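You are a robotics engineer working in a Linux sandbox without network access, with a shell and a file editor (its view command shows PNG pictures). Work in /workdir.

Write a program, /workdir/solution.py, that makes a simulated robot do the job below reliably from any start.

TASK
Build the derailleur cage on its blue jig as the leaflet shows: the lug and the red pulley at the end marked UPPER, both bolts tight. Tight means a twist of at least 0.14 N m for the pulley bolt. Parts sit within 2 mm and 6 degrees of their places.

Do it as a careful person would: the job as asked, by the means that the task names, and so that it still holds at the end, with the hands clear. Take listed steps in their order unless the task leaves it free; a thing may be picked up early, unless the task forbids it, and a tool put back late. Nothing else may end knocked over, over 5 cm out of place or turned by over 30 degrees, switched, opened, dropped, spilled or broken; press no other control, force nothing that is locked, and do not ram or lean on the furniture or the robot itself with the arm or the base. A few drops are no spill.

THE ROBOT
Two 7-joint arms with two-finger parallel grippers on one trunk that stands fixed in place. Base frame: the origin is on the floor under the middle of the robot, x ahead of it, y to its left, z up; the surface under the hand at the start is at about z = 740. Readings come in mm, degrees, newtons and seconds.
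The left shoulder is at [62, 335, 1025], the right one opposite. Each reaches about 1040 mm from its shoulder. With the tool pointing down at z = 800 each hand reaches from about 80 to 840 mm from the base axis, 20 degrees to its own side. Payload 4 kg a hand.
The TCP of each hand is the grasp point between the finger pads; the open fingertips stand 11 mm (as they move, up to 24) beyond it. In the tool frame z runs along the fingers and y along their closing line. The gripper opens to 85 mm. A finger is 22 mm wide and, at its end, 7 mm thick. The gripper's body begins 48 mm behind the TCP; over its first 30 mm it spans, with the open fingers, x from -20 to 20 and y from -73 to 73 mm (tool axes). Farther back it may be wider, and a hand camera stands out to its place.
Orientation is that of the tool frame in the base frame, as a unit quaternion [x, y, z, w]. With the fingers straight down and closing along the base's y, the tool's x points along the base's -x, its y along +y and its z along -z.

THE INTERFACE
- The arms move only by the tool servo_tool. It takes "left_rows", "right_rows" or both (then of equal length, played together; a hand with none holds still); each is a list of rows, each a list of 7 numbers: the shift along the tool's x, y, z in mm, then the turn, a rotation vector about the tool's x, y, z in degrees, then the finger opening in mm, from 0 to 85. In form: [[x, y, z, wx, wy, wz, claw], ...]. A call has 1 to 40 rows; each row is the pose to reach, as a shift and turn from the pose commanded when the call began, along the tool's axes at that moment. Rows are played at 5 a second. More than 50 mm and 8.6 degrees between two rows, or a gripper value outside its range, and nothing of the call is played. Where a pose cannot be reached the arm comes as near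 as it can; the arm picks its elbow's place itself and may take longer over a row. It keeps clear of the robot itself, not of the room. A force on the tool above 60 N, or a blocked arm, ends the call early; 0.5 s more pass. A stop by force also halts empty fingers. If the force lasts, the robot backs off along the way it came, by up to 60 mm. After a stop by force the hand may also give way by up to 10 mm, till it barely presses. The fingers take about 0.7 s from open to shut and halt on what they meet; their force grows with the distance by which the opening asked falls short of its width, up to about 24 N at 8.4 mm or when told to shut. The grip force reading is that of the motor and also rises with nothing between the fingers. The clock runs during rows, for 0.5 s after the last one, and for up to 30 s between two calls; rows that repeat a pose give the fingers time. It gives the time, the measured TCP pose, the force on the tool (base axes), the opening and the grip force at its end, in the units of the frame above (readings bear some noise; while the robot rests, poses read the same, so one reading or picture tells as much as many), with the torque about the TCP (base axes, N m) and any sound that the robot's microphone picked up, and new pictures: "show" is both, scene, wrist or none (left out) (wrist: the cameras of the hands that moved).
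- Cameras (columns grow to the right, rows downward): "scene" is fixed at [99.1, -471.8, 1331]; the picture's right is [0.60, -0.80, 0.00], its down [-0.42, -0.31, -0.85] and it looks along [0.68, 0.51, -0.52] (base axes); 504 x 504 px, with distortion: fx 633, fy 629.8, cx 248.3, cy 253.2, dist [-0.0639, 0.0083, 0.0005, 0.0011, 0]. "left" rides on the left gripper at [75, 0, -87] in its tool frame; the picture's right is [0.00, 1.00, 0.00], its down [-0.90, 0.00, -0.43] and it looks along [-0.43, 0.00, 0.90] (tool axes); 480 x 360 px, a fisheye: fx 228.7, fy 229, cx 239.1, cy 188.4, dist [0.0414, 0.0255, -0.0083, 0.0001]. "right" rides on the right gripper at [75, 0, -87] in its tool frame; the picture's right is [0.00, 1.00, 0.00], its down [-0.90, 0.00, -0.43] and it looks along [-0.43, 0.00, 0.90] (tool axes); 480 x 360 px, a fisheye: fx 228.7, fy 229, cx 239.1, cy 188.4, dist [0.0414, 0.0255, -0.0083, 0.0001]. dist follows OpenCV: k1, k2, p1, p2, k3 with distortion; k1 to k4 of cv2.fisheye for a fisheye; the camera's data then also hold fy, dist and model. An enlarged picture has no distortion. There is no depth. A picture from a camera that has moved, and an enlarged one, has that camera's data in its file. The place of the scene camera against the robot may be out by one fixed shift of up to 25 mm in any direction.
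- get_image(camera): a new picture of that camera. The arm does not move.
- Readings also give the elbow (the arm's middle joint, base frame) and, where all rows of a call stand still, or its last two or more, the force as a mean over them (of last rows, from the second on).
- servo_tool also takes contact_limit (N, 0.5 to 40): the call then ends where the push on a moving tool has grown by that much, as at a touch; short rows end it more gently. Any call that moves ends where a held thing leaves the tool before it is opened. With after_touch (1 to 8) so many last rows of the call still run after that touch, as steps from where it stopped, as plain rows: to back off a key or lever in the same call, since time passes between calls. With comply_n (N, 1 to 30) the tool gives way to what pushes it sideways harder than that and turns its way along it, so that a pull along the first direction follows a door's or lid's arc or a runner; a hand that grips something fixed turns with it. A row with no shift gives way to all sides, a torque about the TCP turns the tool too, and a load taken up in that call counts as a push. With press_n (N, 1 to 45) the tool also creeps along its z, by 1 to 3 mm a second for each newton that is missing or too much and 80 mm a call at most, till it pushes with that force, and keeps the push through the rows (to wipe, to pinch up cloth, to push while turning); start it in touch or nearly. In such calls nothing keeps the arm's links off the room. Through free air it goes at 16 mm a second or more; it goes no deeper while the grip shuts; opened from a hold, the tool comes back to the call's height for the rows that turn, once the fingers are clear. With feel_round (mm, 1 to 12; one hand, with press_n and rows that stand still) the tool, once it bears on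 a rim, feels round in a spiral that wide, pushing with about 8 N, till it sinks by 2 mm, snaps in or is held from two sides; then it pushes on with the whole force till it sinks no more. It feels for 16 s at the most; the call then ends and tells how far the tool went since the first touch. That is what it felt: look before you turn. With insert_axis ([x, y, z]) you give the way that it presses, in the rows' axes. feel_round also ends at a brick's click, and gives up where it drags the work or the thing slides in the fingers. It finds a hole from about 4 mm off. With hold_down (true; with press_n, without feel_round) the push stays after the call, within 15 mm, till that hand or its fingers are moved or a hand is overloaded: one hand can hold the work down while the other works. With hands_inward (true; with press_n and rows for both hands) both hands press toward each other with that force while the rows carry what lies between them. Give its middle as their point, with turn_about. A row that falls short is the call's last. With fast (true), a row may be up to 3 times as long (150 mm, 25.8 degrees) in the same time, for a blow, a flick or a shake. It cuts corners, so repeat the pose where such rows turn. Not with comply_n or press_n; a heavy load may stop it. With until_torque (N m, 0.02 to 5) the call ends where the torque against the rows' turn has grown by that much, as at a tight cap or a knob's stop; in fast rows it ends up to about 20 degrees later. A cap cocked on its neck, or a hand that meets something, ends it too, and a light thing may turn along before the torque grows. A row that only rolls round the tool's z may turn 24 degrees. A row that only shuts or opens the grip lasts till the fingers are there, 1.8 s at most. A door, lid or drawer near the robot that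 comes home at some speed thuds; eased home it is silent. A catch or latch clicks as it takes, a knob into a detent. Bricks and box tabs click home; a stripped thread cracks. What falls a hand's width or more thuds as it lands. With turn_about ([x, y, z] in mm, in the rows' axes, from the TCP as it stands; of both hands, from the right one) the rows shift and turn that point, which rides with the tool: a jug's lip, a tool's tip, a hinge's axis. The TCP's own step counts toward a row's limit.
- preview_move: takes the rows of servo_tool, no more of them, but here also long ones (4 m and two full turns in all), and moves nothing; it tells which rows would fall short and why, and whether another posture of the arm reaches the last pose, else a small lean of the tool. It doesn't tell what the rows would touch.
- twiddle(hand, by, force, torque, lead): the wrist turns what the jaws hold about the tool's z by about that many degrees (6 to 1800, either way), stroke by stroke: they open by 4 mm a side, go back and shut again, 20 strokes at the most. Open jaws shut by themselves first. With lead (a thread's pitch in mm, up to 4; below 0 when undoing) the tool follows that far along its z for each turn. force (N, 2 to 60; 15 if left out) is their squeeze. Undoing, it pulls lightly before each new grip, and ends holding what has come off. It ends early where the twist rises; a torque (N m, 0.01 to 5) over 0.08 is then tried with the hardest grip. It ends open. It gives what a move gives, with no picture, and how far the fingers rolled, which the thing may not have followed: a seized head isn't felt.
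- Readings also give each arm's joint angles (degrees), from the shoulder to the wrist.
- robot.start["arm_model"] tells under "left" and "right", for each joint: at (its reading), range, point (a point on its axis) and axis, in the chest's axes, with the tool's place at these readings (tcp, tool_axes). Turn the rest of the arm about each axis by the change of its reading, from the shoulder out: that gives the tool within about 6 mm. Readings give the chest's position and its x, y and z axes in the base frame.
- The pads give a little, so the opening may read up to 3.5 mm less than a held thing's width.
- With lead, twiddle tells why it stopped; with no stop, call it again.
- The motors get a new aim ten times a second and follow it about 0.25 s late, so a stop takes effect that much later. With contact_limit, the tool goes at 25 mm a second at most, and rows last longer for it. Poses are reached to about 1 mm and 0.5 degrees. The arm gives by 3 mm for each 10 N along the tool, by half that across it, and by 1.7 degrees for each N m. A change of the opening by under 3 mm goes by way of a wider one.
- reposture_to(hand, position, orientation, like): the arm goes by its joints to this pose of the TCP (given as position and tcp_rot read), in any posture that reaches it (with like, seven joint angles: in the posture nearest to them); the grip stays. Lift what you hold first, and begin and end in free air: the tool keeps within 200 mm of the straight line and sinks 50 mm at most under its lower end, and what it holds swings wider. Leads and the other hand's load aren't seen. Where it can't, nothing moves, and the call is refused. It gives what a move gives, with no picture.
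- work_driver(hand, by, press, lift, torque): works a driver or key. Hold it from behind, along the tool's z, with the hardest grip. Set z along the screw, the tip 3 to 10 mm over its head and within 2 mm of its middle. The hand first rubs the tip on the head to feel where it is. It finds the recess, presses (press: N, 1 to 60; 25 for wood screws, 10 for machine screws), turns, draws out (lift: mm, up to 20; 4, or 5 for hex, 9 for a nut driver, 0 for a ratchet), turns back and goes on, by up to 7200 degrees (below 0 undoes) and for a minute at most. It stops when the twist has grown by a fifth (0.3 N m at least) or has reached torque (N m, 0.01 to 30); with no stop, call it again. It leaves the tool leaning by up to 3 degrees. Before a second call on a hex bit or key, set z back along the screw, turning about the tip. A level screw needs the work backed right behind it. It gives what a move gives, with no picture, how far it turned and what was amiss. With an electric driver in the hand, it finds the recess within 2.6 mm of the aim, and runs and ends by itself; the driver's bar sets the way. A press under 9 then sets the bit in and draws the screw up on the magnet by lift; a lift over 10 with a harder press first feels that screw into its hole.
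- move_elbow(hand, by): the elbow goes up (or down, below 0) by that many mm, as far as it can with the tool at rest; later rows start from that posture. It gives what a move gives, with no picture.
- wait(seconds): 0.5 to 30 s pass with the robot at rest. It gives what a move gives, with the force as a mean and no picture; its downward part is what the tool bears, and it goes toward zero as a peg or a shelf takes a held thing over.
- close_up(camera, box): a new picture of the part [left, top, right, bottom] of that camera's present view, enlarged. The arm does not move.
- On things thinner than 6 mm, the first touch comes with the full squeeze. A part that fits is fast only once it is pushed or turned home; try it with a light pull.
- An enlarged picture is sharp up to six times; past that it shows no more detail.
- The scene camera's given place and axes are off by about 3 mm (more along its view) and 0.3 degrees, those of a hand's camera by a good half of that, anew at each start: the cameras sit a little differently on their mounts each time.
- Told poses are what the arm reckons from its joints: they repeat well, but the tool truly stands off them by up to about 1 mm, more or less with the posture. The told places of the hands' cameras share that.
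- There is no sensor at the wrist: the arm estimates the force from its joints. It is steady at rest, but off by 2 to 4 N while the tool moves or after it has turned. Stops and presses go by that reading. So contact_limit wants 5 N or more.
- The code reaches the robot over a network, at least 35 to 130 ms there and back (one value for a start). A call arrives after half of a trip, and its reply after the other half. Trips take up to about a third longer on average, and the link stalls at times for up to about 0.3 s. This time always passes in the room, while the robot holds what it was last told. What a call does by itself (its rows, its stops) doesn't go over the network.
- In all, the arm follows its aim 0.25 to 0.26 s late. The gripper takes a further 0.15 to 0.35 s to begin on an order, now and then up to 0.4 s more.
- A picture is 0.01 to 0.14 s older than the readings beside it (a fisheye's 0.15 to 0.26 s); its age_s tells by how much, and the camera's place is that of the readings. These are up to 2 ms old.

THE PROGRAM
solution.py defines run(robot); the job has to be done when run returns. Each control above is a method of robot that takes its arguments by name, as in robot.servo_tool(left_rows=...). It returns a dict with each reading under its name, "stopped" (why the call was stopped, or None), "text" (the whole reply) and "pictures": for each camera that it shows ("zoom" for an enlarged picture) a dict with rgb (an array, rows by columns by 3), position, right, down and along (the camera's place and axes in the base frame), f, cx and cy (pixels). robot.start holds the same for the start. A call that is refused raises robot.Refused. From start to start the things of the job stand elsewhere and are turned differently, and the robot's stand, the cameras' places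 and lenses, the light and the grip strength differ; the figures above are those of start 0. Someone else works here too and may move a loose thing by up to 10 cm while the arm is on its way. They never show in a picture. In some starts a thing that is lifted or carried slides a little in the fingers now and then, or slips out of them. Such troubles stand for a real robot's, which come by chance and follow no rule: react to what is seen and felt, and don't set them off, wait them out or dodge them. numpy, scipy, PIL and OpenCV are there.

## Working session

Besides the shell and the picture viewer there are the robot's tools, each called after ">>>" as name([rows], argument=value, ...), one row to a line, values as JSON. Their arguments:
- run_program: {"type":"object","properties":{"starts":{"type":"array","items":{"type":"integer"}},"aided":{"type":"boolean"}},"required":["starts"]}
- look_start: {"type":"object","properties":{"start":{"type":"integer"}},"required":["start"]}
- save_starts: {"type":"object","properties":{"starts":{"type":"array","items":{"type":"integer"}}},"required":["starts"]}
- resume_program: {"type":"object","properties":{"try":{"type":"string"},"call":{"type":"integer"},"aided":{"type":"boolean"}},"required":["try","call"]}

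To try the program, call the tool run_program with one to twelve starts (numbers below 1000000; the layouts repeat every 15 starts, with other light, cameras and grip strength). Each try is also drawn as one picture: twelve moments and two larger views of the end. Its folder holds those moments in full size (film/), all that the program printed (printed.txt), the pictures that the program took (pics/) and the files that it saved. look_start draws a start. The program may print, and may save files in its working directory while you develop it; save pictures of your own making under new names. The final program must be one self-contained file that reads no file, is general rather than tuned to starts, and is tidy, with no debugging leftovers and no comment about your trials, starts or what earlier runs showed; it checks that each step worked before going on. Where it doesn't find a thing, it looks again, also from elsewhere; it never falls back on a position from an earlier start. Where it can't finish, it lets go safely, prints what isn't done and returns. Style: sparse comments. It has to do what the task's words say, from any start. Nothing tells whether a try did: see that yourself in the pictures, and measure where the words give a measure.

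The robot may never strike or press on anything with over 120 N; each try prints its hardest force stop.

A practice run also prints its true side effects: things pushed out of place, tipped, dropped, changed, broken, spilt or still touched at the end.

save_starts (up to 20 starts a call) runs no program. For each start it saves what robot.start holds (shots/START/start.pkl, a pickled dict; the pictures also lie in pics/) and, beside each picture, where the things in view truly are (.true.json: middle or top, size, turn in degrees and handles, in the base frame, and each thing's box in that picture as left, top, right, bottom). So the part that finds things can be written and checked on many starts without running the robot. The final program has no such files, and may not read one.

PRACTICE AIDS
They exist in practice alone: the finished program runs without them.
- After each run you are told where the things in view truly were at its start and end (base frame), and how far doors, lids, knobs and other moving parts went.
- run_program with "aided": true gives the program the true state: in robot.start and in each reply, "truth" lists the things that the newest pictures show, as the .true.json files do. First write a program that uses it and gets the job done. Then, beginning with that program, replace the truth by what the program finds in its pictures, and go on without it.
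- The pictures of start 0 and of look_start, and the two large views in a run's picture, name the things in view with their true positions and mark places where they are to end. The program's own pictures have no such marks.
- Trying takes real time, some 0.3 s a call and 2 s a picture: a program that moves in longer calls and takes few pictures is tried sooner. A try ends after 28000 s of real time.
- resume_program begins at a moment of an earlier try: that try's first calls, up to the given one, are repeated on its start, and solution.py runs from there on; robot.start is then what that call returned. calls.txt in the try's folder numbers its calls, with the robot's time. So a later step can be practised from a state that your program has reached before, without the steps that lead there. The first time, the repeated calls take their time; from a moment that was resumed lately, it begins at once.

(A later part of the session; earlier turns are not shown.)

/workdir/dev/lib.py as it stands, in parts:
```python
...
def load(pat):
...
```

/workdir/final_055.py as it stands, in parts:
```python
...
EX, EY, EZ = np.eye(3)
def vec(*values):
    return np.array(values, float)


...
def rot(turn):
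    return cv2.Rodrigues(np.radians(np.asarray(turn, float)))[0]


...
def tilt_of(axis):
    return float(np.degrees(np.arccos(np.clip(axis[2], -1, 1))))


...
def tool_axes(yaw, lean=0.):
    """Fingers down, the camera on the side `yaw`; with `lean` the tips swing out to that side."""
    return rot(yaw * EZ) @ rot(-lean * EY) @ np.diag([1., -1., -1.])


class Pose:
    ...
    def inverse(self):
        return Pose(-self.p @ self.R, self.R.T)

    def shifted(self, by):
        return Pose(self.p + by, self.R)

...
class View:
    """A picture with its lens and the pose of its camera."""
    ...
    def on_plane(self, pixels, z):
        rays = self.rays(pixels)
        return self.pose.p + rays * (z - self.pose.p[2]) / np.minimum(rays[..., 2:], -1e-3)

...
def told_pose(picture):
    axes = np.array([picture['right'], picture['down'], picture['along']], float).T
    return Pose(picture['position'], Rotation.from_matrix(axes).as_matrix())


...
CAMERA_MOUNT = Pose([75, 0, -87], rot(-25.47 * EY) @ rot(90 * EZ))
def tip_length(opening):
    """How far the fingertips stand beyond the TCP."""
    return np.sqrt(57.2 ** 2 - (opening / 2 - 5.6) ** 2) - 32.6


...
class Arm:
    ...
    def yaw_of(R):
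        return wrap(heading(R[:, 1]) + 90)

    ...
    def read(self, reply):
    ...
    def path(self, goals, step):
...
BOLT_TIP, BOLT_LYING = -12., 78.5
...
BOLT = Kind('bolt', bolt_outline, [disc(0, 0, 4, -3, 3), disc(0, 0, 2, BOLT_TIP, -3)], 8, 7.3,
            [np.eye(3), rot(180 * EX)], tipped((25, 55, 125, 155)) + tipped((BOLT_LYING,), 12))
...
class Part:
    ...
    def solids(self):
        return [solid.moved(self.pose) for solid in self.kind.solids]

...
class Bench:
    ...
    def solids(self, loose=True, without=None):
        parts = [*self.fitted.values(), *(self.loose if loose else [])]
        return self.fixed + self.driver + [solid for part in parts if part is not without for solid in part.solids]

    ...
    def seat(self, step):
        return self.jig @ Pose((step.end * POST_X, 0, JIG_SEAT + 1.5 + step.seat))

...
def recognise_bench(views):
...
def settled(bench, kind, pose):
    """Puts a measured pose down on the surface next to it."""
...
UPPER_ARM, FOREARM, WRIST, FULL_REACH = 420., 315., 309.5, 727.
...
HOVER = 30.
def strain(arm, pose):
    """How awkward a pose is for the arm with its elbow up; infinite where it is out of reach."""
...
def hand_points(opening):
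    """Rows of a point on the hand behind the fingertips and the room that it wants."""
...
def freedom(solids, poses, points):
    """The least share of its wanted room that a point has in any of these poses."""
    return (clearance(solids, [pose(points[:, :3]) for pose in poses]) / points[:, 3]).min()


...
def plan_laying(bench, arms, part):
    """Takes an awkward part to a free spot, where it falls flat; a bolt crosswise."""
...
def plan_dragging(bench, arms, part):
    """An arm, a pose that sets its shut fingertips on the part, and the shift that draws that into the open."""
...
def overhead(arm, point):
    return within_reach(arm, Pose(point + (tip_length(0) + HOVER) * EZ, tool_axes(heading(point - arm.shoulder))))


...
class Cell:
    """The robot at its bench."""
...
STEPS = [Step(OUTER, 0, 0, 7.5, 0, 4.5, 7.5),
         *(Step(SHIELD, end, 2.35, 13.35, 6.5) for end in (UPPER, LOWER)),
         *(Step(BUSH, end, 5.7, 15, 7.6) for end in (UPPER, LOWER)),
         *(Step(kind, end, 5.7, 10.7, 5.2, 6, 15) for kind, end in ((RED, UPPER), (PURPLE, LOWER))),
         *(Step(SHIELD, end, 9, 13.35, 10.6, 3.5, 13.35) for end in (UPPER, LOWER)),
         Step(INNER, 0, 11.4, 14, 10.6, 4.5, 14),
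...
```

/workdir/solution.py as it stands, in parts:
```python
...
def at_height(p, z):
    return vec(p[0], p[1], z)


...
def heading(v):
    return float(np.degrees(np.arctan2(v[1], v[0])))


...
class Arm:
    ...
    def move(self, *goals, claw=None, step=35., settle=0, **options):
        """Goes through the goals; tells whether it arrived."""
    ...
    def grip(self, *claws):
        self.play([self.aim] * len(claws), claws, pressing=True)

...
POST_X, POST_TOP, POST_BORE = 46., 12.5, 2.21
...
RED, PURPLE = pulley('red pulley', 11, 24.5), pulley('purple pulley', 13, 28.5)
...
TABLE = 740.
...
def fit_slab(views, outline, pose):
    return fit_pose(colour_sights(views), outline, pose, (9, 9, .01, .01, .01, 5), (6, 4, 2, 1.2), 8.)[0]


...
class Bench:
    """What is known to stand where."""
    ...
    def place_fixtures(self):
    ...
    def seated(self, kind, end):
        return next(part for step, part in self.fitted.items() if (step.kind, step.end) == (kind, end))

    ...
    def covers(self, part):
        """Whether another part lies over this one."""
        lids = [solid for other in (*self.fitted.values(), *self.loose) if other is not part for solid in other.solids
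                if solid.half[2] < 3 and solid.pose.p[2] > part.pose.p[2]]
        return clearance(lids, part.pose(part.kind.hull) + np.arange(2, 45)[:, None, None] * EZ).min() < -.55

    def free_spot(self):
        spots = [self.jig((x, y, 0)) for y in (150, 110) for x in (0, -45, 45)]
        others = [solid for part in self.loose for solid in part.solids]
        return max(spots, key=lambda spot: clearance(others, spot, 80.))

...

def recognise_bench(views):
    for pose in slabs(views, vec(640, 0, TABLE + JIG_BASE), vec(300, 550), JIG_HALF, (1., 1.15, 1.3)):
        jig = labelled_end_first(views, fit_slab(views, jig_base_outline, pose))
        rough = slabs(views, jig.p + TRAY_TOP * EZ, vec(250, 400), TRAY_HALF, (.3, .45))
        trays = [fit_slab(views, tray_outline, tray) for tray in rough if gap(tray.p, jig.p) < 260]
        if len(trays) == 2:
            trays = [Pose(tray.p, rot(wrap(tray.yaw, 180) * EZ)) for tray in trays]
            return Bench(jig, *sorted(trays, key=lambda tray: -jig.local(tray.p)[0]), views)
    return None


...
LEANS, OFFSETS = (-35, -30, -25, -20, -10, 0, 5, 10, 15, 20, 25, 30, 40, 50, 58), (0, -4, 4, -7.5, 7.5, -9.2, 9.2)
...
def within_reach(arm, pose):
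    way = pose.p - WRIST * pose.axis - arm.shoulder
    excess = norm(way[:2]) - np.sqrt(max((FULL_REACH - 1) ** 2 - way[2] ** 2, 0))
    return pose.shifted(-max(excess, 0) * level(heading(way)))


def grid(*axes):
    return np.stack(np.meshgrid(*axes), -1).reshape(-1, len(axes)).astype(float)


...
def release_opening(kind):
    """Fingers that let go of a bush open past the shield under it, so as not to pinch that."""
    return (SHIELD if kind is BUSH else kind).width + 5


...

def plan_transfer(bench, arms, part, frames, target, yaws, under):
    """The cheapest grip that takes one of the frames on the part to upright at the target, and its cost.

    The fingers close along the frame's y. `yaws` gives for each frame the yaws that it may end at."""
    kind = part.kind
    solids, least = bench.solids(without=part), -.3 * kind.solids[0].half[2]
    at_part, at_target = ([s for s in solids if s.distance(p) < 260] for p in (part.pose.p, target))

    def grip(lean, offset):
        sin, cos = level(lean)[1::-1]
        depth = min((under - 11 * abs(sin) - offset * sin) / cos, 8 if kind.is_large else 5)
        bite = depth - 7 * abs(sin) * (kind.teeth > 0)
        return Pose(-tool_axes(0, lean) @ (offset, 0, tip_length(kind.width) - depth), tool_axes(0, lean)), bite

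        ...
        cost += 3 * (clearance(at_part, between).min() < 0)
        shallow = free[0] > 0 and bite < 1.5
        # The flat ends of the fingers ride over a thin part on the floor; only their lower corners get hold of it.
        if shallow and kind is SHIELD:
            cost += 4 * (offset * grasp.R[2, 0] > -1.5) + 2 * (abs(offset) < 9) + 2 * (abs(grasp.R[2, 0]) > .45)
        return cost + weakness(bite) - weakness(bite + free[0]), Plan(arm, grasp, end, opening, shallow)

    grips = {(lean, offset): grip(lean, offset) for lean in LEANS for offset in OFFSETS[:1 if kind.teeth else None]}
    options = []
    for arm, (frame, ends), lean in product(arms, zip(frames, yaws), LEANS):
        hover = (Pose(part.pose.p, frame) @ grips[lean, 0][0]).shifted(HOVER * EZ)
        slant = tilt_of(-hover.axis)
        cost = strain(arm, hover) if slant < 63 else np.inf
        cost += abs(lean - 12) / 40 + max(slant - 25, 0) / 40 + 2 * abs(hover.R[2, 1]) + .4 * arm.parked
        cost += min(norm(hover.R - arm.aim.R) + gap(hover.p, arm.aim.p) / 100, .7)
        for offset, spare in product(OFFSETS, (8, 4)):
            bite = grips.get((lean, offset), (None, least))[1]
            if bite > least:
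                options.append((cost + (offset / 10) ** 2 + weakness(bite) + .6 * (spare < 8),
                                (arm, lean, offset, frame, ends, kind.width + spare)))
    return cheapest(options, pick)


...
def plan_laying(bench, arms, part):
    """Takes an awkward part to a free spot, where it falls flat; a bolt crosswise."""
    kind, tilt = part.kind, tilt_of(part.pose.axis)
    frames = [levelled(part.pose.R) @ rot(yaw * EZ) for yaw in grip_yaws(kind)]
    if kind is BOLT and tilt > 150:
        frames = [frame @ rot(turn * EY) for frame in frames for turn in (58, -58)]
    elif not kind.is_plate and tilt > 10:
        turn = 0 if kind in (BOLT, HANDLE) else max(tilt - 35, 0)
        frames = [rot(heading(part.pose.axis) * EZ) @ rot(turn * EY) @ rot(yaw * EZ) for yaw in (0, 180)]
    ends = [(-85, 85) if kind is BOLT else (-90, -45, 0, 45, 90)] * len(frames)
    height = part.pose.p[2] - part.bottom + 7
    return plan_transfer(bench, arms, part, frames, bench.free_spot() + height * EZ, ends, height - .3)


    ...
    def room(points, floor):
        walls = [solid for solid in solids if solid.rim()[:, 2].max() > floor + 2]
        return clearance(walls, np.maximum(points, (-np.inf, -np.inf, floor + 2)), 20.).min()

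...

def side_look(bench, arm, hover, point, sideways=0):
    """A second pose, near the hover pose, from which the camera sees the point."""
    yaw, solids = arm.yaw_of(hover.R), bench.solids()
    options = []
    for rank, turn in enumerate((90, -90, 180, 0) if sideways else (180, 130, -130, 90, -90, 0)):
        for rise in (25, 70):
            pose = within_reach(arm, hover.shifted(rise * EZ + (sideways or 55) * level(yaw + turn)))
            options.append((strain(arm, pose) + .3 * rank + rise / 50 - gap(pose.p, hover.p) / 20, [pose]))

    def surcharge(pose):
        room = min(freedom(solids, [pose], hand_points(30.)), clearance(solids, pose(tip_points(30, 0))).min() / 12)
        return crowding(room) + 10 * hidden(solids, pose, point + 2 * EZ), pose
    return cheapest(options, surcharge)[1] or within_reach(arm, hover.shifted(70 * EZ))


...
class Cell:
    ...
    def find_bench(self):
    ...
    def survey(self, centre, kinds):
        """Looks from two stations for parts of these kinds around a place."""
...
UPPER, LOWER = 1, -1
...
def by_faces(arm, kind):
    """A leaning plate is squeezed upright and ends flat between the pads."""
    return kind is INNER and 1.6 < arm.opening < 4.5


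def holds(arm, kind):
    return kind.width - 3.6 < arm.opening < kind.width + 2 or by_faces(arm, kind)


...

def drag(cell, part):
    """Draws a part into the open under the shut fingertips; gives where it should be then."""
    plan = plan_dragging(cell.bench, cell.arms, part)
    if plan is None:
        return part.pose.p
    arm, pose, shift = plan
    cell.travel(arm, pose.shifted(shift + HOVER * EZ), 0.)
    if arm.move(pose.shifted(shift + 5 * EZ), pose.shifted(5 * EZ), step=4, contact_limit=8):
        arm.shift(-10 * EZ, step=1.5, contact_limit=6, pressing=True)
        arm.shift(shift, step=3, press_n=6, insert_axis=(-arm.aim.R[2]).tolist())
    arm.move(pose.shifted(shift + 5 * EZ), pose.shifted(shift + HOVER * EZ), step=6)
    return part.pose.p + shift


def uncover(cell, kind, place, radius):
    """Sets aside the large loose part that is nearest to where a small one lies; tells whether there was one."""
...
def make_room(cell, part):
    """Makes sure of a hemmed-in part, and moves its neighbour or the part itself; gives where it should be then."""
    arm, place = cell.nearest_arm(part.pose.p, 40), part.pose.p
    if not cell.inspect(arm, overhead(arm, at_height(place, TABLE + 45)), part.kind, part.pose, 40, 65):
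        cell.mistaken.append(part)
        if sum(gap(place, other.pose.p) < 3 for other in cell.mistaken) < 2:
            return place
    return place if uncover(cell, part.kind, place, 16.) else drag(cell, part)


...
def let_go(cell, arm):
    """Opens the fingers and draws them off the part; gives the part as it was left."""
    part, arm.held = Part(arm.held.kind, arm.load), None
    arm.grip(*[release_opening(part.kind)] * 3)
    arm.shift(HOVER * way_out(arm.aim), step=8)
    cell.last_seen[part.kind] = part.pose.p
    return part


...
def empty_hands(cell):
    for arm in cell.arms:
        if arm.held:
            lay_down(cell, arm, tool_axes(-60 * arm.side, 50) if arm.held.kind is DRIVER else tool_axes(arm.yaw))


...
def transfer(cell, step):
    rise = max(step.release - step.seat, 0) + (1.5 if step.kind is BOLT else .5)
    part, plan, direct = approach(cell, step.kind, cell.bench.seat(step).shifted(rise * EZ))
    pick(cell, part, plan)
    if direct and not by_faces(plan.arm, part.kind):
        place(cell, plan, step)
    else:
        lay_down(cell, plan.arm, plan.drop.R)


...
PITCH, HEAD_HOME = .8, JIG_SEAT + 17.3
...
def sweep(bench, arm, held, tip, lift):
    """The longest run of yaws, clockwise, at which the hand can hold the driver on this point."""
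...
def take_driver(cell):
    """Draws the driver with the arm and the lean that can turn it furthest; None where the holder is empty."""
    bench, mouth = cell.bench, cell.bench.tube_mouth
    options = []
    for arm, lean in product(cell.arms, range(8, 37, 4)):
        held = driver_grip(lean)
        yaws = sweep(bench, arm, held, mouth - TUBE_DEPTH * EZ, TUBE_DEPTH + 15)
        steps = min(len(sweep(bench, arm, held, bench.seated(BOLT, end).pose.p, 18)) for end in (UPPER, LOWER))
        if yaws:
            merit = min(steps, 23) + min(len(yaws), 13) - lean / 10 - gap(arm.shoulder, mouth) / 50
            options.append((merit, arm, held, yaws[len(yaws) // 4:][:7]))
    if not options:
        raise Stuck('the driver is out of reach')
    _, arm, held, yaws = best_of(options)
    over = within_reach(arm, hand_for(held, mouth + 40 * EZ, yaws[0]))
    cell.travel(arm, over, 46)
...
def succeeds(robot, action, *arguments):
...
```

View /workdir/runs/055_start138/film.png

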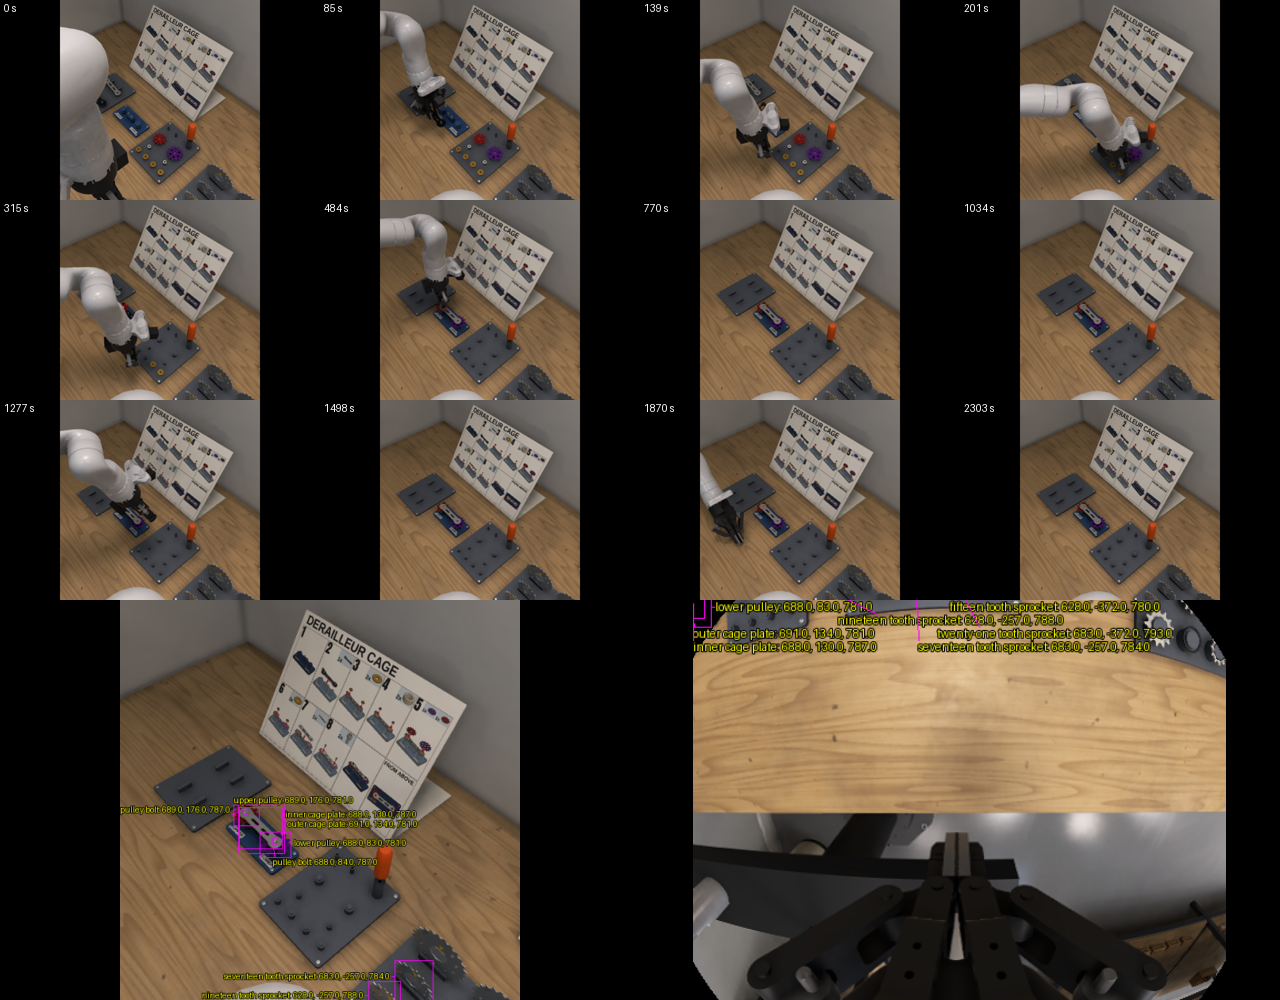

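```bash
cd /workdir && cat dev/lib.py | head -40; python - <<'EOF'
import json,glob
from final_055 import *
np.set_printoptions(precision=2,suppress=True)
def V(f):
    j=json.load(open(f));j['rgb']=cv2.imread(f[:-4]+'png')[...,::-1].copy();return View(j)
for n in (385,387,412,417):
    d=json.load(open(f'runs/055_start134/pics/{n}_zoom.json'))
    h=told_pose(d)@CAMERA_MOUNT.inverse()
    print(n,h.p,Arm.yaw_of(h.R),h.axis,'wrist',h.p-WRIST*h.axis)
for s in (134,138):
    fs=[f for f in sorted(glob.glob(f'runs/055_start{s}/pics/*.json')) if 'zoom' not in f and '000_' not in f]
    print(fs)
    B=recognise_bench([V(f) for f in fs[:2]])
    print(B.jig.p,[(n.pose.p,n.half,n.pose.yaw) for n in B.neighbours])
EOF
ls runs/055_start134/film
```

```text
import glob,pickle,sys,os
for f in sorted(glob.glob('/workdir/src/[a-z]_*.py')): exec(compile(open(f).read(),f,'exec'))
def keep(*a,**k):pass
def _un(x):
    if isinstance(x,tuple) and x and isinstance(x[0],str) and x[0]=='Pose': return Pose(x[1],x[2])
    if isinstance(x,tuple) and x and isinstance(x[0],str) and x[0]=='View':
        v=View.__new__(View);v.__dict__.update(_un(x[1]));v._cache={};return v
    if isinstance(x,dict): return {k:_un(v) for k,v in x.items()}
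    if isinstance(x,list): return [_un(v) for v in x]
    return x
def load(pat):
    out=[]
    for fn in sorted(glob.glob(f'/workdir/runs/{pat}/keep.pkl')):
        with open(fn,'rb') as f:
            while True:
                try:n,t,d=pickle.load(f)
                except (EOFError,pickle.UnpicklingError):break
                d=_un(d);d['n']=n;d['tag']=t;d['run']=fn.split('/')[-2];out.append(d)
    return out
def ortho(v,c,hx,hy,res,z=None,grid=None,gain=1):
    X,Y=np.meshgrid(c[0]+hx-np.arange(0,2*hx,res),c[1]+hy-np.arange(0,2*hy,res),indexing='ij')
    u=v.project(np.stack([X,Y,X*0+(c[2] if z is None else z)],-1));im=np.clip(sample(v.rgb,u)*v.inside(u)[...,None].astype(float)*gain,0,255).astype(np.uint8)
    im=np.ascontiguousarray(im)
    if grid:
        for x in np.arange(-(hx//grid)*grid,hx,grid):
            for y in np.arange(-(hy//grid)*grid,hy,grid): cv2.circle(im,(int(round((hy-y)/res)),int(round((hx-x)/res))),1+(x==0 and y==0),(0,255,0),-1)
    return im
def tile(ims,cols,name='pics/a.png',scale=1):
    h=max(i.shape[0] for i in ims);w=max(i.shape[1] for i in ims)
    W=np.zeros((h*((len(ims)+cols-1)//cols),w*cols,3),np.uint8)
    for k,i in enumerate(ims):
        if i.ndim==2:i=np.repeat(np.clip(i,0,255)[...,None],3,2)
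        W[h*(k//cols):h*(k//cols)+i.shape[0],w*(k%cols):w*(k%cols)+i.shape[1]]=i
    if scale!=1:W=cv2.resize(W,None,fx=scale,fy=scale,interpolation=cv2.INTER_AREA if scale<1 else cv2.INTER_CUBIC)
    cv2.imwrite('/workdir/'+name,W[...,::-1])
def draw(v,pts,col=(0,255,0),im=None,text=None):
    im=v.rgb.copy() if im is None else im
    for u in v.project(np.asarray(pts)[:,:3]):
        if v.inside(u):cv2.circle(im,(int(round(u[0])),int(round(u[1]))),1,col,-1)
    if text:cv2.putText(im,text,(4,18),0,.6,(255,255,0),2)
385 [ 733.33 -112.45  827.99] -45.129631493287064 [ 0.3  -0.3  -0.91] wrist [ 640.68  -19.34 1108.24]
387 [ 810.75 -189.92  802.49] -45.11348963495544 [ 0.3  -0.3  -0.91] wrist [ 718.    -96.92 1082.74]
412 [ 711.49 -289.38  864.52] 4.105206699258332 [-0. -0. -1.] wrist [ 711.86 -287.93 1174.01]
417 [ 711.99 -289.22  865.27] 3.9073202851000133 [ 0.  0. -1.] wrist [ 711.93 -290.25 1174.77]
['runs/055_start134/pics/008_left.json', 'runs/055_start134/pics/012_right.json']
[687.9  -14.73 740.  ] [(array([ 712.9 , -380.73,  740.  ]), array([ 57.,  26., 120.]), 180.0), (array([1008.26,  -19.73,  845.91]), array([219.,  75., 146.]), -90.0), (array([ 706.9 , -418.73,  740.  ]), array([107.,  74., 120.]), 0.0), (array([1006.26,   -8.73,  845.91]), array([214.,  75., 146.]), -90.0)]
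['runs/055_start138/pics/008_left.json', 'runs/055_start138/pics/012_right.json']
[691.32 130.15 740.  ] [(array([ 696.32, -275.85,  740.  ]), array([ 93.,  72., 120.]), 180.0), (array([994.67, 177.45, 845.91]), array([217.02,  75.  , 146.  ]), -90.82237098750217), (array([ 702.32, -271.85,  740.  ]), array([105.,  76., 120.]), 180.0), (array([984.67, 173.4 , 845.91]), array([211.02,  75.  , 146.  ]), -90.84667403181554)]
00_0s.png
01_51s.png
02_88s.png
03_146s.png
04_207s.png
05_289s.png
06_402s.png
07_571s.png
08_746s.png
09_922s.png
10_1080s.png
11_1217s.png
```

```bash
cd /workdir && python - <<'EOF'
import cv2,glob,numpy as np
f=sorted(glob.glob('runs/055_start134/film/*'))
ims=[cv2.resize(cv2.imread(x),(504,504)) for x in (f[8],f[9],'runs/055_start134/pics/412_zoom.png')]
cv2.imwrite('o.png',np.hstack(ims))
EOF
```

```text
(no output)
```

View /workdir/o.png

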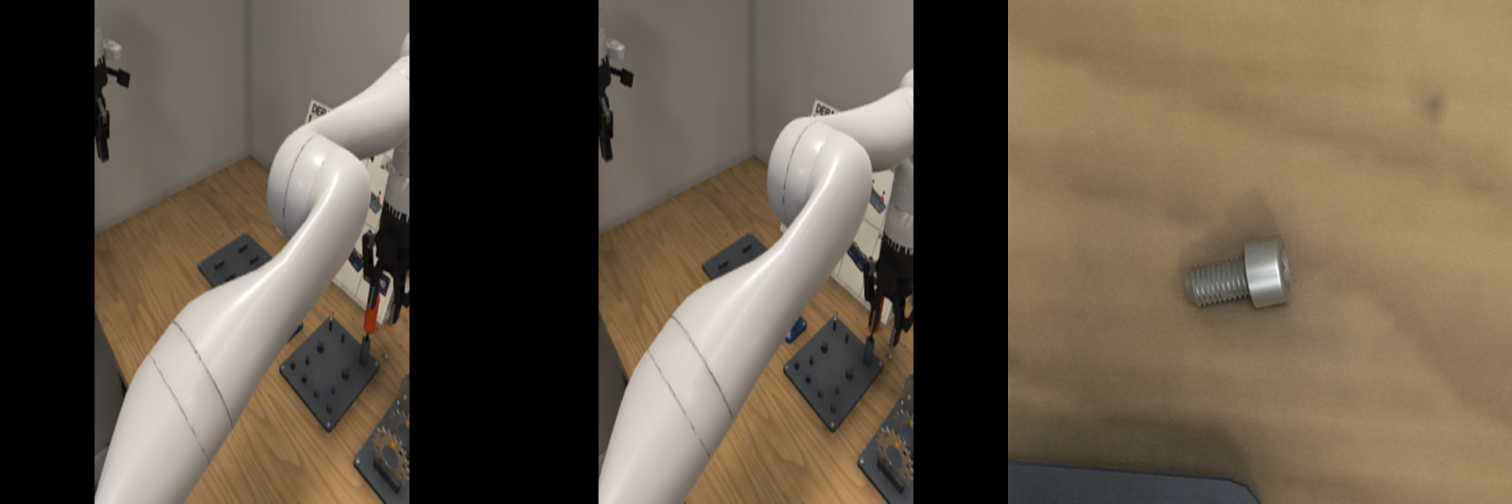

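```bash
cd /workdir && nproc && cat > dev/t30.py <<'EOF'
import json,glob,pickle,sys,time,importlib
sys.path.insert(0,'/workdir')
exec(open(sys.argv[1]).read())
from multiprocessing import Pool
cv2.setNumThreads(1)
np.set_printoptions(precision=1,suppress=True)
def V(f):
    j=json.load(open(f));j['rgb']=cv2.imread(f[:-4]+'png')[...,::-1].copy();return View(j)
class R: start=pickle.load(open(sorted(glob.glob('shots/*/start.pkl'))[0],'rb'))
cell=Cell(R)
def bench(s):
    fs=[f for f in sorted(glob.glob(f'runs/055_start{s}/pics/*.json')) if 'zoom' not in f and '000_' not in f]
    B=recognise_bench([V(f) for f in fs[:2]])
    for st in STEPS[:11]:B.fitted[st]=Part(st.kind,B.seat(st))
    return B
BS={134:bench(134),138:bench(138)}
def one(a):
    s,x,y,yaw=a;B=BS[s]
    p=Part(BOLT,settled(B,BOLT,Pose((x,y,744),rot(yaw*EZ)@rot(BOLT_LYING*EY))));B.loose=[p]
    t=time.time()
    c2,pl=plan_laying(B,cell.arms,p)
    t1=time.time()-t
    d=None if pl else plan_dragging(B,cell.arms,p)
    return a,round(c2,1),pl and (pl.arm.name,round(Arm.yaw_of(pl.grasp.R)),round(tilt_of(-pl.grasp.axis)),pl.opening),d and (d[0].name,round(Arm.yaw_of(d[1].R)),round(tilt_of(-d[1].axis)),d[2]),round(t1,1),round(time.time()-t,1)
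if __name__=='__main__':
    arm=cell.arms[1];o=overhead(arm,vec(825,-279,785));print(o.p,BS[134].tube_mouth,freedom(BS[134].solids(),[o],hand_points(40)),flush=True)
    A=[(134,825,-281,yaw) for yaw in (-82,-45,0,45)]+[(134,x,y,yaw) for x,y in ((860,-250),(810,-225),(890,-170)) for yaw in (-82,10)]+[(138,x,y,yaw) for x,y in ((840,62),(816,-48),(890,20),(900,100),(870,-90)) for yaw in (-82,10)]
    for r in Pool(4).imap(one,A):print(*r,flush=True)
EOF
OMP_NUM_THREADS=1 OPENBLAS_NUM_THREADS=1 timeout 70 python dev/t30.py final_055.py; python - <<'EOF'
import json,glob
from final_055 import *
np.set_printoptions(precision=0,suppress=True)
last=None;k=0
for f in sorted(glob.glob('runs/055_start138/pics/*_zoom.json'),key=lambda f:int(f.split('/')[-1].split('_')[0])):
    n=int(f.split('/')[-1].split('_')[0])
    if 330<n<1200:
        j=json.load(open(f))
        if j['position'][2]<1000:
            j['rgb']=cv2.imread(f[:-4]+'png');v=View(j);p=v.on_plane(v.size/2,744)
            if p[0]>760: print(n,p[:2],end='; ')
EOF
```

```text
2
[ 776.7 -282.5  839.3] [ 767.9 -247.7  793.5] -3.93174411709026
(134, 825, -281, -82) inf None None 0.0 12.9
(134, 825, -281, -45) inf None None 1.3 13.2
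(134, 825, -281, 0) inf None None 0.7 12.9
(134, 825, -281, 45) inf None None 1.9 14.4
(134, 860, -250, -82) inf None None 0.0 7.6
(134, 860, -250, 10) inf None None 0.5 7.7
(134, 810, -225, -82) inf None ('left', -60, 55, array([19.7, 15.4,  0. ])) 0.0 6.8
(134, 810, -225, 10) inf None ('left', -60, 55, array([19.2, 16.1,  0. ])) 0.5 7.5
(134, 890, -170, -82) inf None None 0.0 6.1
(134, 890, -170, 10) inf None None 0.2 6.1
(138, 840, 62, -82) inf None ('left', -30, 35, array([ -9.4, -23.2,   0. ])) 0.0 1.9
(138, 840, 62, 10) 3.0 ('left', 10, 30, 16) None 0.5 0.5
(138, 816, -48, -82) inf None ('left', -60, 35, array([ 9.4, 23.2,  0. ])) 0.1 4.1
(138, 816, -48, 10) inf None ('left', -30, 35, array([19.2, 16.1,  0. ])) 1.5 4.7
(138, 890, 20, -82) inf None None 0.0 6.7
(138, 890, 20, 10) inf None None 0.3 7.0
(138, 900, 100, -82) inf None None 0.0 6.3
(138, 900, 100, 10) inf None None 0.4 5.9
(138, 870, -90, -82) inf None None 0.0 4.8
(138, 870, -90, 10) inf None ('right', -30, 55, array([-4.3, 24.6,  0. ])) 0.4 3.5
367 [822. -52.]; 369 [815. -46.]; 397 [ 800. -115.]; 399 [858. -98.]; 432 [847. -77.]; 434 [844. -75.]; 467 [842. -89.]; 469 [839. -87.]; 502 [829. -73.]; 504 [828. -72.]; 537 [823. -67.]; 539 [820. -66.]; 571 [820. -65.]; 573 [817. -64.]; 606 [820. -66.]; 608 [817. -65.]; 640 [815. -70.]; 642 [813. -68.]; 698 [813. -71.]; 700 [811. -69.]; 733 [811. -64.]; 735 [808. -63.]; 765 [812. -64.]; 767 [810. -62.]; 798 [812. -61.]; 800 [809. -59.]; 834 [810. -63.]; 836 [808. -62.]; 869 [807.  27.]; 871 [810.  28.]; 897 [815. -71.]; 899 [812. -69.]; 932 [814. -73.]; 934 [811. -72.]; 966 [813. -71.]; 968 [810. -70.]; 1039 [813. -73.]; 1041 [811. -71.]; 1074 [816. -54.]; 1076 [814. -53.]; 1108 [808. -56.]; 1110 [806. -54.]; 1142 [815. -53.]; 1144 [813. -51.]; 1190 [847. 125.];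 1198 [834. 121.]; 
```

```bash
cd /workdir && sed '/^if __name__/,$d' dev/t30.py > dev/t31.py && cat >> dev/t31.py <<'EOF'
for s,x,y in ((134,825,-281),(134,860,-250),(134,890,-170),(138,858,-98),(138,812,-66),(138,890,20)):
    B=BS[s];B.loose=[];out=[]
    for arm,yaw,lean,off in product(cell.arms,range(-165,166,5),(-58,-45,-35,-25,15,20,25,30,35,40,45,50,58,65),(0,)):
        R=tool_axes(yaw,lean);pose=Pose(vec(x,y,741+11*abs(np.sin(np.radians(lean))))-R@(off,0,tip_length(8)),R)
        st=strain(arm,pose.shifted(HOVER*EZ))
        if st<np.inf: out.append((round(float(freedom([q for q in B.solids() if q.half[0]<1000],[pose,pose.shifted(HOVER*EZ)],hand_points(16))),2),arm.name[0],yaw,lean))
    print(s,x,y,sorted(out)[::-1][:9],len([o for o in out if o[0]>.3]))
EOF
OMP_NUM_THREADS=1 timeout 60 python dev/t31.py final_055.py
```

```text
134 825 -281 [(0.21, 'r', -30, 20), (0.15, 'r', 150, -25), (0.15, 'r', -30, 25), (0.09, 'r', -30, 15), (0.08, 'r', -55, 20), (0.05, 'r', -5, 20), (0.05, 'r', -5, 15), (0.01, 'r', -10, 20), (0.01, 'r', -55, 15)] 0
134 860 -250 [(0.7, 'r', -55, 40), (0.56, 'r', -55, 45), (0.38, 'r', -55, 50), (0.37, 'r', -55, 58), (0.32, 'r', -50, 45), (0.28, 'r', 40, 20), (0.27, 'r', -50, 50), (0.18, 'r', 140, -25), (0.18, 'r', -40, 25)] 5
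134 890 -170 [(1.14, 'r', -5, 58), (0.93, 'r', -10, 58), (0.93, 'l', -10, 58), (0.61, 'r', -5, 50), (0.32, 'r', -15, 58), (0.32, 'l', -15, 58), (0.11, 'r', -10, 50), (0.07, 'r', -5, 45), (0.07, 'r', -20, 65)] 6
138 858 -98 [(0.69, 'l', -60, 50), (0.59, 'l', -55, 58), (0.59, 'l', -60, 58), (0.56, 'l', -60, 45), (0.48, 'l', -50, 40), (0.45, 'l', -55, 40), (0.32, 'l', -55, 50), (0.31, 'l', -55, 45), (0.24, 'l', -45, 45)] 8
138 812 -66 [(-0.6, 'r', 0, 35), (-0.6, 'l', 0, 35), (-0.62, 'r', 0, 20), (-0.64, 'r', 0, 30), (-0.64, 'l', 0, 30), (-0.65, 'r', 0, 25), (-0.65, 'l', 0, 58), (-0.68, 'r', 0, 50), (-0.68, 'r', -5, 58)] 0
138 890 20 [(-6.75, 'r', 0, 65), (-6.75, 'l', 0, 65), (-7.09, 'r', -5, 65), (-7.29, 'r', 5, 65), (-7.29, 'l', 5, 65), (-7.43, 'r', 0, 58), (-7.43, 'l', 0, 58), (-7.73, 'r', -10, 65), (-7.77, 'r', -5, 58)] 0
```

```bash
cd /workdir && cat > fin2.py <<'EOF'
s=open('final_055.py').read()
def sub(a,b):
    global s
    assert s.count(a)==1,(s.count(a),a)
    s=s.replace(a,b)
sub("def plan_transfer(bench, arms, part, frames, target, yaws, under):","def plan_transfer(bench, arms, part, frames, target, yaws, under, spares=(8, 4)):")
sub("product(OFFSETS, (8, 4))","product(OFFSETS, spares)")
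sub("""    return plan_transfer(bench, arms, part, frames, bench.free_spot() + height * EZ, ends, height - .3)
""","""    spot = bench.free_spot() + height * EZ
    cost, plan = plan_transfer(bench, arms, part, frames, spot, ends, height - .3)
    if plan is None and kind is BOLT and 45 < tilt < 135:
        skews = range(0, 360, 10)
        frames = [rot((heading(part.pose.axis) + skew) * EZ) for skew in skews]
        ends = [(skew - 85, skew + 85) for skew in skews]
        return plan_transfer(bench, arms, part, frames, spot, ends, height - .3, spares=(22,))
    return cost, plan
""")
sub('''def holds(arm, kind):
    return kind.width - 3.6 < arm.opening < kind.width + 2 or by_faces(arm, kind)
''','''def by_ends(arm, kind):
    return kind is BOLT and kind.width + 2 <= arm.opening < 17


def holds(arm, kind):
    return kind.width - 3.6 < arm.opening < kind.width + 2 or by_faces(arm, kind) or by_ends(arm, kind)
''')
sub("    arm.grip(*[release_opening(part.kind)] * 3)\n","    arm.grip(*[release_opening(part.kind) + 12 * by_ends(arm, part.kind)] * 3)\n")
sub("    if direct and not by_faces(plan.arm, part.kind):","    if direct and not by_faces(plan.arm, part.kind) and not by_ends(plan.arm, part.kind):")
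sub('''def side_look(bench''','''def clear_overhead(bench, arm, point):
    """The lowest pose over a point at which the hand has room."""
    poses = [overhead(arm, at_height(point, TABLE + height)) for height in range(45, 200, 15)]
    points = np.vstack([hand_points(40), grid((-11, 11), (-27, 0, 27), tip_length(0), 10)])
    points[:, 3] = np.maximum(points[:, 3], 10)
    return max(poses, key=lambda pose: min(freedom(bench.solids(), [pose], points), 1))


def side_look(bench''')
sub('''def drag(cell, part):
    """Draws a part into the open under the shut fingertips; gives where it should be then."""
    plan = plan_dragging(cell.bench, cell.arms, part)
    if plan is None:
        return part.pose.p
    arm, pose, shift = plan
''','''def drag(cell, arm, pose, shift):
    """Draws a part into the open under the shut fingertips."""
''')
sub('''step=6)
    return part.pose.p + shift
''','''step=6)


def behind_driver(cell, part):
    bench = copy(cell.bench)
    bench.driver = []
    return bool(cell.bench.driver and not bench.covers(part) and plan_laying(bench, cell.arms, part)[1])
''')
sub("overhead(arm, at_height(place, TABLE + 45)), part.kind","clear_overhead(cell.bench, arm, place), part.kind")
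sub('''    return place if uncover(cell, part.kind, place, 16.) else drag(cell, part)
''','''    if uncover(cell, part.kind, place, 16.):
        return place
    plan = plan_dragging(cell.bench, cell.arms, part)
    if plan:
        drag(cell, *plan)
        return place + plan[2]
    if part not in cell.mistaken and behind_driver(cell, part):
        take_driver(cell)
        empty_hands(cell)
    return place
''')
sub("""    options = []
    for arm, lean in product(cell.arms, range(8, 37, 4)):""","""    options, heads = [], [bench.jig((end * POST_X, 0, HEAD_HOME)) for end in (UPPER, LOWER)]
    for arm, lean in product(cell.arms, range(8, 37, 4)):""")
sub("min(len(sweep(bench, arm, held, bench.seated(BOLT, end).pose.p, 18)) for end in (UPPER, LOWER))","min(len(sweep(bench, arm, held, head, 18)) for head in heads)")
open('final_056.py','w').write(s)
EOF
python fin2.py && python -m py_compile final_056.py && sed -i 's/^    d=None if pl else plan_dragging.*/    cell.bench=B;d=None;a=(*a,pl is None and behind_driver(cell,p))/; s/o=overhead(arm,vec(825,-279,785))/o=clear_overhead(BS[134],arm,vec(825,-279,785))/' dev/t30.py && OMP_NUM_THREADS=1 OPENBLAS_NUM_THREADS=1 timeout 45 python dev/t30.py final_056.py
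cat > dev/e26.py <<'EOF'
np.set_printoptions(precision=1,suppress=True)
def _wrap(n):
    f=globals()[n]
    def g(*a,**k):
        print('>',n,flush=True)
        try:return f(*a,**k)
        finally:print('<',n,[(x.name[0],x.pose.p,x.opening) for x in a[0].arms if not x.parked],[(p.kind.name,p.pose.p,round(heading(p.pose.axis))) for p in a[0].bench.loose],flush=True)
    globals()[n]=g
for _n in 'pick lay_down make_room take_driver pick_up_driver return_driver'.split():_wrap(_n)
class W:
    def __init__(s,r):
        s._r=r;s.start=dict(r.start);s.start['pictures']={c:r.get_image(camera=c)['pictures'][c] for c in ('left','right')}
    def __getattr__(s,n):return getattr(s._r,n)
def run(robot):
    print([l for l in robot.start['text'].split('\n') if not l.startswith(('left','chest'))],robot.start.get('stopped'))
    robot=W(robot);cell=Cell(robot)
    for a in cell.arms:a.claw=a.opening
    a=cell.arms[1];a.move(within_reach(a,a.aim.shifted(50*EZ)),within_reach(a,a.aim.shifted(130*EZ)),step=10)
    for a in cell.arms:a.grip(85,85,85)
    cell.find_bench();B=cell.bench
    for st in STEPS[:11]:B.fitted[st]=Part(st.kind,B.seat(st))
    B.parts_tray = fit_slab(cell.survey(B.parts_tray((30, 15, 0)), [PURPLE]), tray_outline, B.parts_tray);B.place_fixtures()
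    cell.last_seen[BOLT]=vec(813,-192,747)
    for k in range(4):
        try:
            transfer(cell,STEPS[11])
            if STEPS[11] in B.fitted:break
        except Trouble as t:print('T',t)
    print(STEPS[11] in B.fitted)
    if not B.driver:print(succeeds(robot,return_driver,cell))
EOF
cat final_056.py dev/e26.py > solution.py
```

```text
[ 755.2 -284.1  929.3] [ 767.9 -247.7  793.5] 2.142857142857143
(134, 825, -281, -82, True) inf None None 11.8 16.1
(134, 825, -281, -45, True) inf None None 12.6 13.2
(134, 825, -281, 0, True) inf None None 12.6 13.3
(134, 825, -281, 45, True) inf None None 13.0 18.1
(134, 860, -250, -82, False) 6.7 ('right', 48, 20, 30) None 6.5 6.5
(134, 860, -250, 10, False) 5.8 ('right', 50, 20, 30) None 6.4 6.4
(134, 810, -225, -82, True) inf None None 10.0 12.0
(134, 810, -225, 10, True) inf None None 9.4 9.8
(134, 890, -170, -82, False) inf None None 1.6 3.4
(134, 890, -170, 10, False) inf None None 2.8 5.5
(138, 840, 62, -82, False) 3.2 ('left', 18, 30, 30) None 3.0 3.0
(138, 840, 62, 10, False) 3.0 ('left', 10, 30, 16) None 0.5 0.5
(138, 816, -48, -82, True) inf None None 6.8 8.9
(138, 816, -48, 10, False) 5.3 ('right', -20, 25, 30) None 10.1 10.1
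(138, 890, 20, -82, False) inf None None 0.6 1.3
(138, 890, 20, 10, False) inf None None 1.9 3.7
(138, 900, 100, -82, False) inf None None 0.6 1.2
(138, 900, 100, 10, False) inf None None 2.4 5.2
(138, 870, -90, -82, False) 7.4 ('right', -32, 40, 30) None 2.4 2.4
(138, 870, -90, 10, False) 6.1 ('right', 50, 30, 30) None 3.0 3.0
```

>>> resume_program(try="055_start134", call=368, aided=false)

```text
start 134: the program crashed; ended at 680 s after 21 calls; force stops 0; side effects: none; picture: runs/056_start134/film.png
truly, at the start (base frame, mm): outer cage plate middle [651.0, 163.0, 767.0], turned -90.0 degrees; inner cage plate middle [719.0, 168.0, 756.0], turned -90.0 degrees; upper pulley middle [708.0, -165.0, 762.0], turned -90.0 degrees; pulley bush middle [660.0, -165.0, 762.0], turned -90.0 degrees; dust shield middle [626.0, -148.0, 761.0], turned -90.0 degrees; dust shield middle [626.0, -224.0, 761.0], turned -90.0 degrees; lower pulley middle [708.0, -243.0, 762.0], turned -90.0 degrees; pulley bush middle [660.0, -245.0, 762.0], turned -90.0 degrees; dust shield middle [626.0, -186.0, 761.0], turned -90.0 degrees; dust shield middle [626.0, -262.0, 761.0], turned -90.0 degrees; pulley bolt middle [847.0, -60.0, 747.0], turned -59.0 degrees; pulley bolt middle [813.0, -192.0, 747.0], turned -132.0 degrees; nineteen tooth sprocket middle [628.0, -407.0, 788.0], turned 90.0 degrees; seventeen tooth sprocket middle [683.0, -407.0, 784.0], turned 90.0 degrees; fifteen tooth sprocket middle [628.0, -522.0, 780.0], turned 90.0 degrees; twenty-five tooth sprocket middle [737.0, -407.0, 801.0], turned 90.0 degrees
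truly, at the end (base frame, mm): outer cage plate middle [691.0, -15.0, 781.0], turned -91.0 degrees; inner cage plate middle [688.0, -20.0, 787.0], turned 89.0 degrees; upper pulley middle [689.0, 26.0, 781.0], turned -50.0 degrees; lower pulley middle [687.0, -66.0, 781.0], turned 27.0 degrees; pulley bolt middle [825.0, -279.0, 743.0], turned 49.0 degrees; nineteen tooth sprocket middle [628.0, -407.0, 788.0], turned 90.0 degrees; hex driver middle [770.0, -252.0, 815.0], turned -67.0 degrees; seventeen tooth sprocket middle [683.0, -407.0, 784.0], turned 90.0 degrees; twenty-five tooth sprocket middle [737.0, -407.0, 801.0], turned 90.0 degrees; fifteen tooth sprocket middle [628.0, -522.0, 780.0], turned 90.0 degrees; twenty-one tooth sprocket middle [683.0, -522.0, 793.0], turned 90.0 degrees; twenty-three tooth sprocket middle [738.0, -522.0, 797.0], turned 90.0 degrees
['time_s: 657.9', 'right_position: [752.4, -291.5, 853.2]', 'right_tcp_rot: [0.998, 0.049, -0.038, -0.016]', 'right_contact_force: [-17.2, -3.2, 3.9]', 'right_ft_torque: [0.28, -0.16, 0.63]', 'right_opening: 39.5', 'right_grasp_force: 0.1', 'right_joint angles: [1.5, 73.6, -7.3, 13.6, 5.1, 97.2, 2.2]', 'right_elbow: [463.2, -324.9, 1144.0]', "right joints allow a turn about the tool's z of: [170.0, -170.0]", 'stops so far: 1', 'stopped in row 1 (right hand): the arm was blocked (hand on something outside); the commanded pose is now the measured one'] stopped in row 1 (right hand): the arm was blocked (hand on something outside); the commanded pose is now the measured one
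Traceback (most recent call last):
  File "solution.py", line 2351, in run
    cell.find_bench();B=cell.bench
    ~~~~~~~~~~~~~~~^^
  File "solution.py", line 1494, in find_bench
    raise Trouble('the jig and its trays are not in sight')
<run_path>.Trouble: the jig and its trays are not in sight
```

```bash
cd /workdir; cat $(ls -td runs/*/ | head -1)printed.txt | cut -c1-700
```

```text
['time_s: 657.9', 'right_position: [752.4, -291.5, 853.2]', 'right_tcp_rot: [0.998, 0.049, -0.038, -0.016]', 'right_contact_force: [-17.2, -3.2, 3.9]', 'right_ft_torque: [0.28, -0.16, 0.63]', 'right_opening: 39.5', 'right_grasp_force: 0.1', 'right_joint angles: [1.5, 73.6, -7.3, 13.6, 5.1, 97.2, 2.2]', 'right_elbow: [463.2, -324.9, 1144.0]', "right joints allow a turn about the tool's z of: [170.0, -170.0]", 'stops so far: 1', 'stopped in row 1 (right hand): the arm was blocked (hand on something outside); the commanded pose is now the measured one'] stopped in row 1 (right hand): the arm was blocked (hand on something outside); the commanded pose is now the measured one
Traceback (most recent call last):
  File "solution.py", line 2351, in run
    cell.find_bench();B=cell.bench
    ~~~~~~~~~~~~~~~^^
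  File "solution.py", line 1494, in find_bench
    raise Trouble('the jig and its trays are not in sight')
<run_path>.Trouble: the jig and its trays are not in sight
```

```bash
cd /workdir && python - <<'EOF'
s=open('dev/e26.py').read()
s=s.replace("class W:","""def recognise_bench(views):
    return Bench(Pose((688,-20,740),rot(90*EZ)),Pose((698,165,740)),Pose((698,-205,740)),views)
class W:""").replace("    print([l for l in robot.start['text']","    0 and print([l for l in robot.start['text']")
s=s.replace("if STEPS[11] in B.fitted:break","break")
open('dev/e26.py','w').write(s)
EOF
cat final_056.py dev/e26.py > solution.py; python -m py_compile solution.py
```

```text
(no output)
```

>>> resume_program(try="055_start134", call=368, aided=false)

```text
start 134: the program ran to its end; ended at 927 s after 195 calls; force stops 0; side effects: none; picture: runs/057_start134/film.png
truly, at the start (base frame, mm): outer cage plate middle [651.0, 163.0, 767.0], turned -90.0 degrees; inner cage plate middle [719.0, 168.0, 756.0], turned -90.0 degrees; upper pulley middle [708.0, -165.0, 762.0], turned -90.0 degrees; pulley bush middle [660.0, -165.0, 762.0], turned -90.0 degrees; dust shield middle [626.0, -148.0, 761.0], turned -90.0 degrees; dust shield middle [626.0, -224.0, 761.0], turned -90.0 degrees; lower pulley middle [708.0, -243.0, 762.0], turned -90.0 degrees; pulley bush middle [660.0, -245.0, 762.0], turned -90.0 degrees; dust shield middle [626.0, -186.0, 761.0], turned -90.0 degrees; dust shield middle [626.0, -262.0, 761.0], turned -90.0 degrees; pulley bolt middle [847.0, -60.0, 747.0], turned -59.0 degrees; pulley bolt middle [813.0, -192.0, 747.0], turned -132.0 degrees; nineteen tooth sprocket middle [628.0, -407.0, 788.0], turned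 90.0 degrees; seventeen tooth sprocket middle [683.0, -407.0, 784.0], turned 90.0 degrees; fifteen tooth sprocket middle [628.0, -522.0, 780.0], turned 90.0 degrees; twenty-five tooth sprocket middle [737.0, -407.0, 801.0], turned 90.0 degrees
truly, at the end (base frame, mm): outer cage plate middle [691.0, -15.0, 781.0], turned -91.0 degrees; inner cage plate middle [688.0, -20.0, 787.0], turned 89.0 degrees; upper pulley middle [689.0, 26.0, 781.0], turned -50.0 degrees; lower pulley middle [687.0, -66.0, 781.0], turned 27.0 degrees; pulley bolt middle [538.0, -24.0, 743.0], turned 163.0 degrees; hex driver middle [858.0, -221.0, 753.0], turned 47.0 degrees; twenty-five tooth sprocket middle [737.0, -407.0, 801.0], turned 90.0 degrees; seventeen tooth sprocket middle [683.0, -407.0, 784.0], turned 90.0 degrees; nineteen tooth sprocket middle [628.0, -407.0, 788.0], turned 90.0 degrees; leaflet middle [982.0, -20.0, 873.0], turned -90.0 degrees; twenty-three tooth sprocket middle [738.0, -522.0, 797.0], turned 90.0 degrees; twenty-one tooth sprocket middle [683.0, -522.0, 793.0], turned 90.0 degrees; fifteen tooth sprocket middle [628.0, -522.0, 780.0], turned 90.0 degrees
> make_room
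> take_driver
< take_driver [('r', array([ 748.7, -232.1,  912.7]), 25.3)] [('bolt', array([ 824.7, -282. ,  744.5]), -78)]
> lay_down
< lay_down [('r', array([330.9,  70.4, 946.9]), 85.1)] [('bolt', array([ 824.7, -282. ,  744.5]), -78)]
< make_room [('r', array([330.9,  70.4, 946.9]), 85.1)] [('bolt', array([ 824.7, -282. ,  744.5]), -78)]
T the bolt lay where the fingers could not take it
> pick
< pick [('r', array([ 822.7, -281.2,  796.9]), 30.0)] [('bolt', array([ 824.1, -282.2,  744.5]), -80)]
T the fingers missed the bolt
T the bolt is not where it was seen
> pick
< pick [('r', array([ 834.4, -280.7,  796.9]), 8.0)] []
> lay_down
< lay_down [('r', array([486.4,  40.6, 929.2]), 85.1)] [('bolt', array([538.5, -19.4, 744.5]), 80)]
False
> return_driver
> take_driver
< take_driver [('r', array([ 767. , -253. ,  928.5]), 46.4)] [('bolt', array([538.5, -19.4, 744.5]), 80)]
> pick_up_driver
> pick
< pick [('r', array([608. , -88. , 797.7]), 25.3)] [('bolt', array([538.5, -19.4, 744.5]), 80)]
< pick_up_driver [('r', array([608. , -88. , 797.7]), 25.3)] [('bolt', array([538.5, -19.4, 744.5]), 80)]
< return_driver [('l', array([620.2,  90. , 997.7]), 0.0), ('r', array([ 790.9, -217.9,  942.7]), 46.0)] [('bolt', array([538.5, -19.4, 744.5]), 80)]
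True
```

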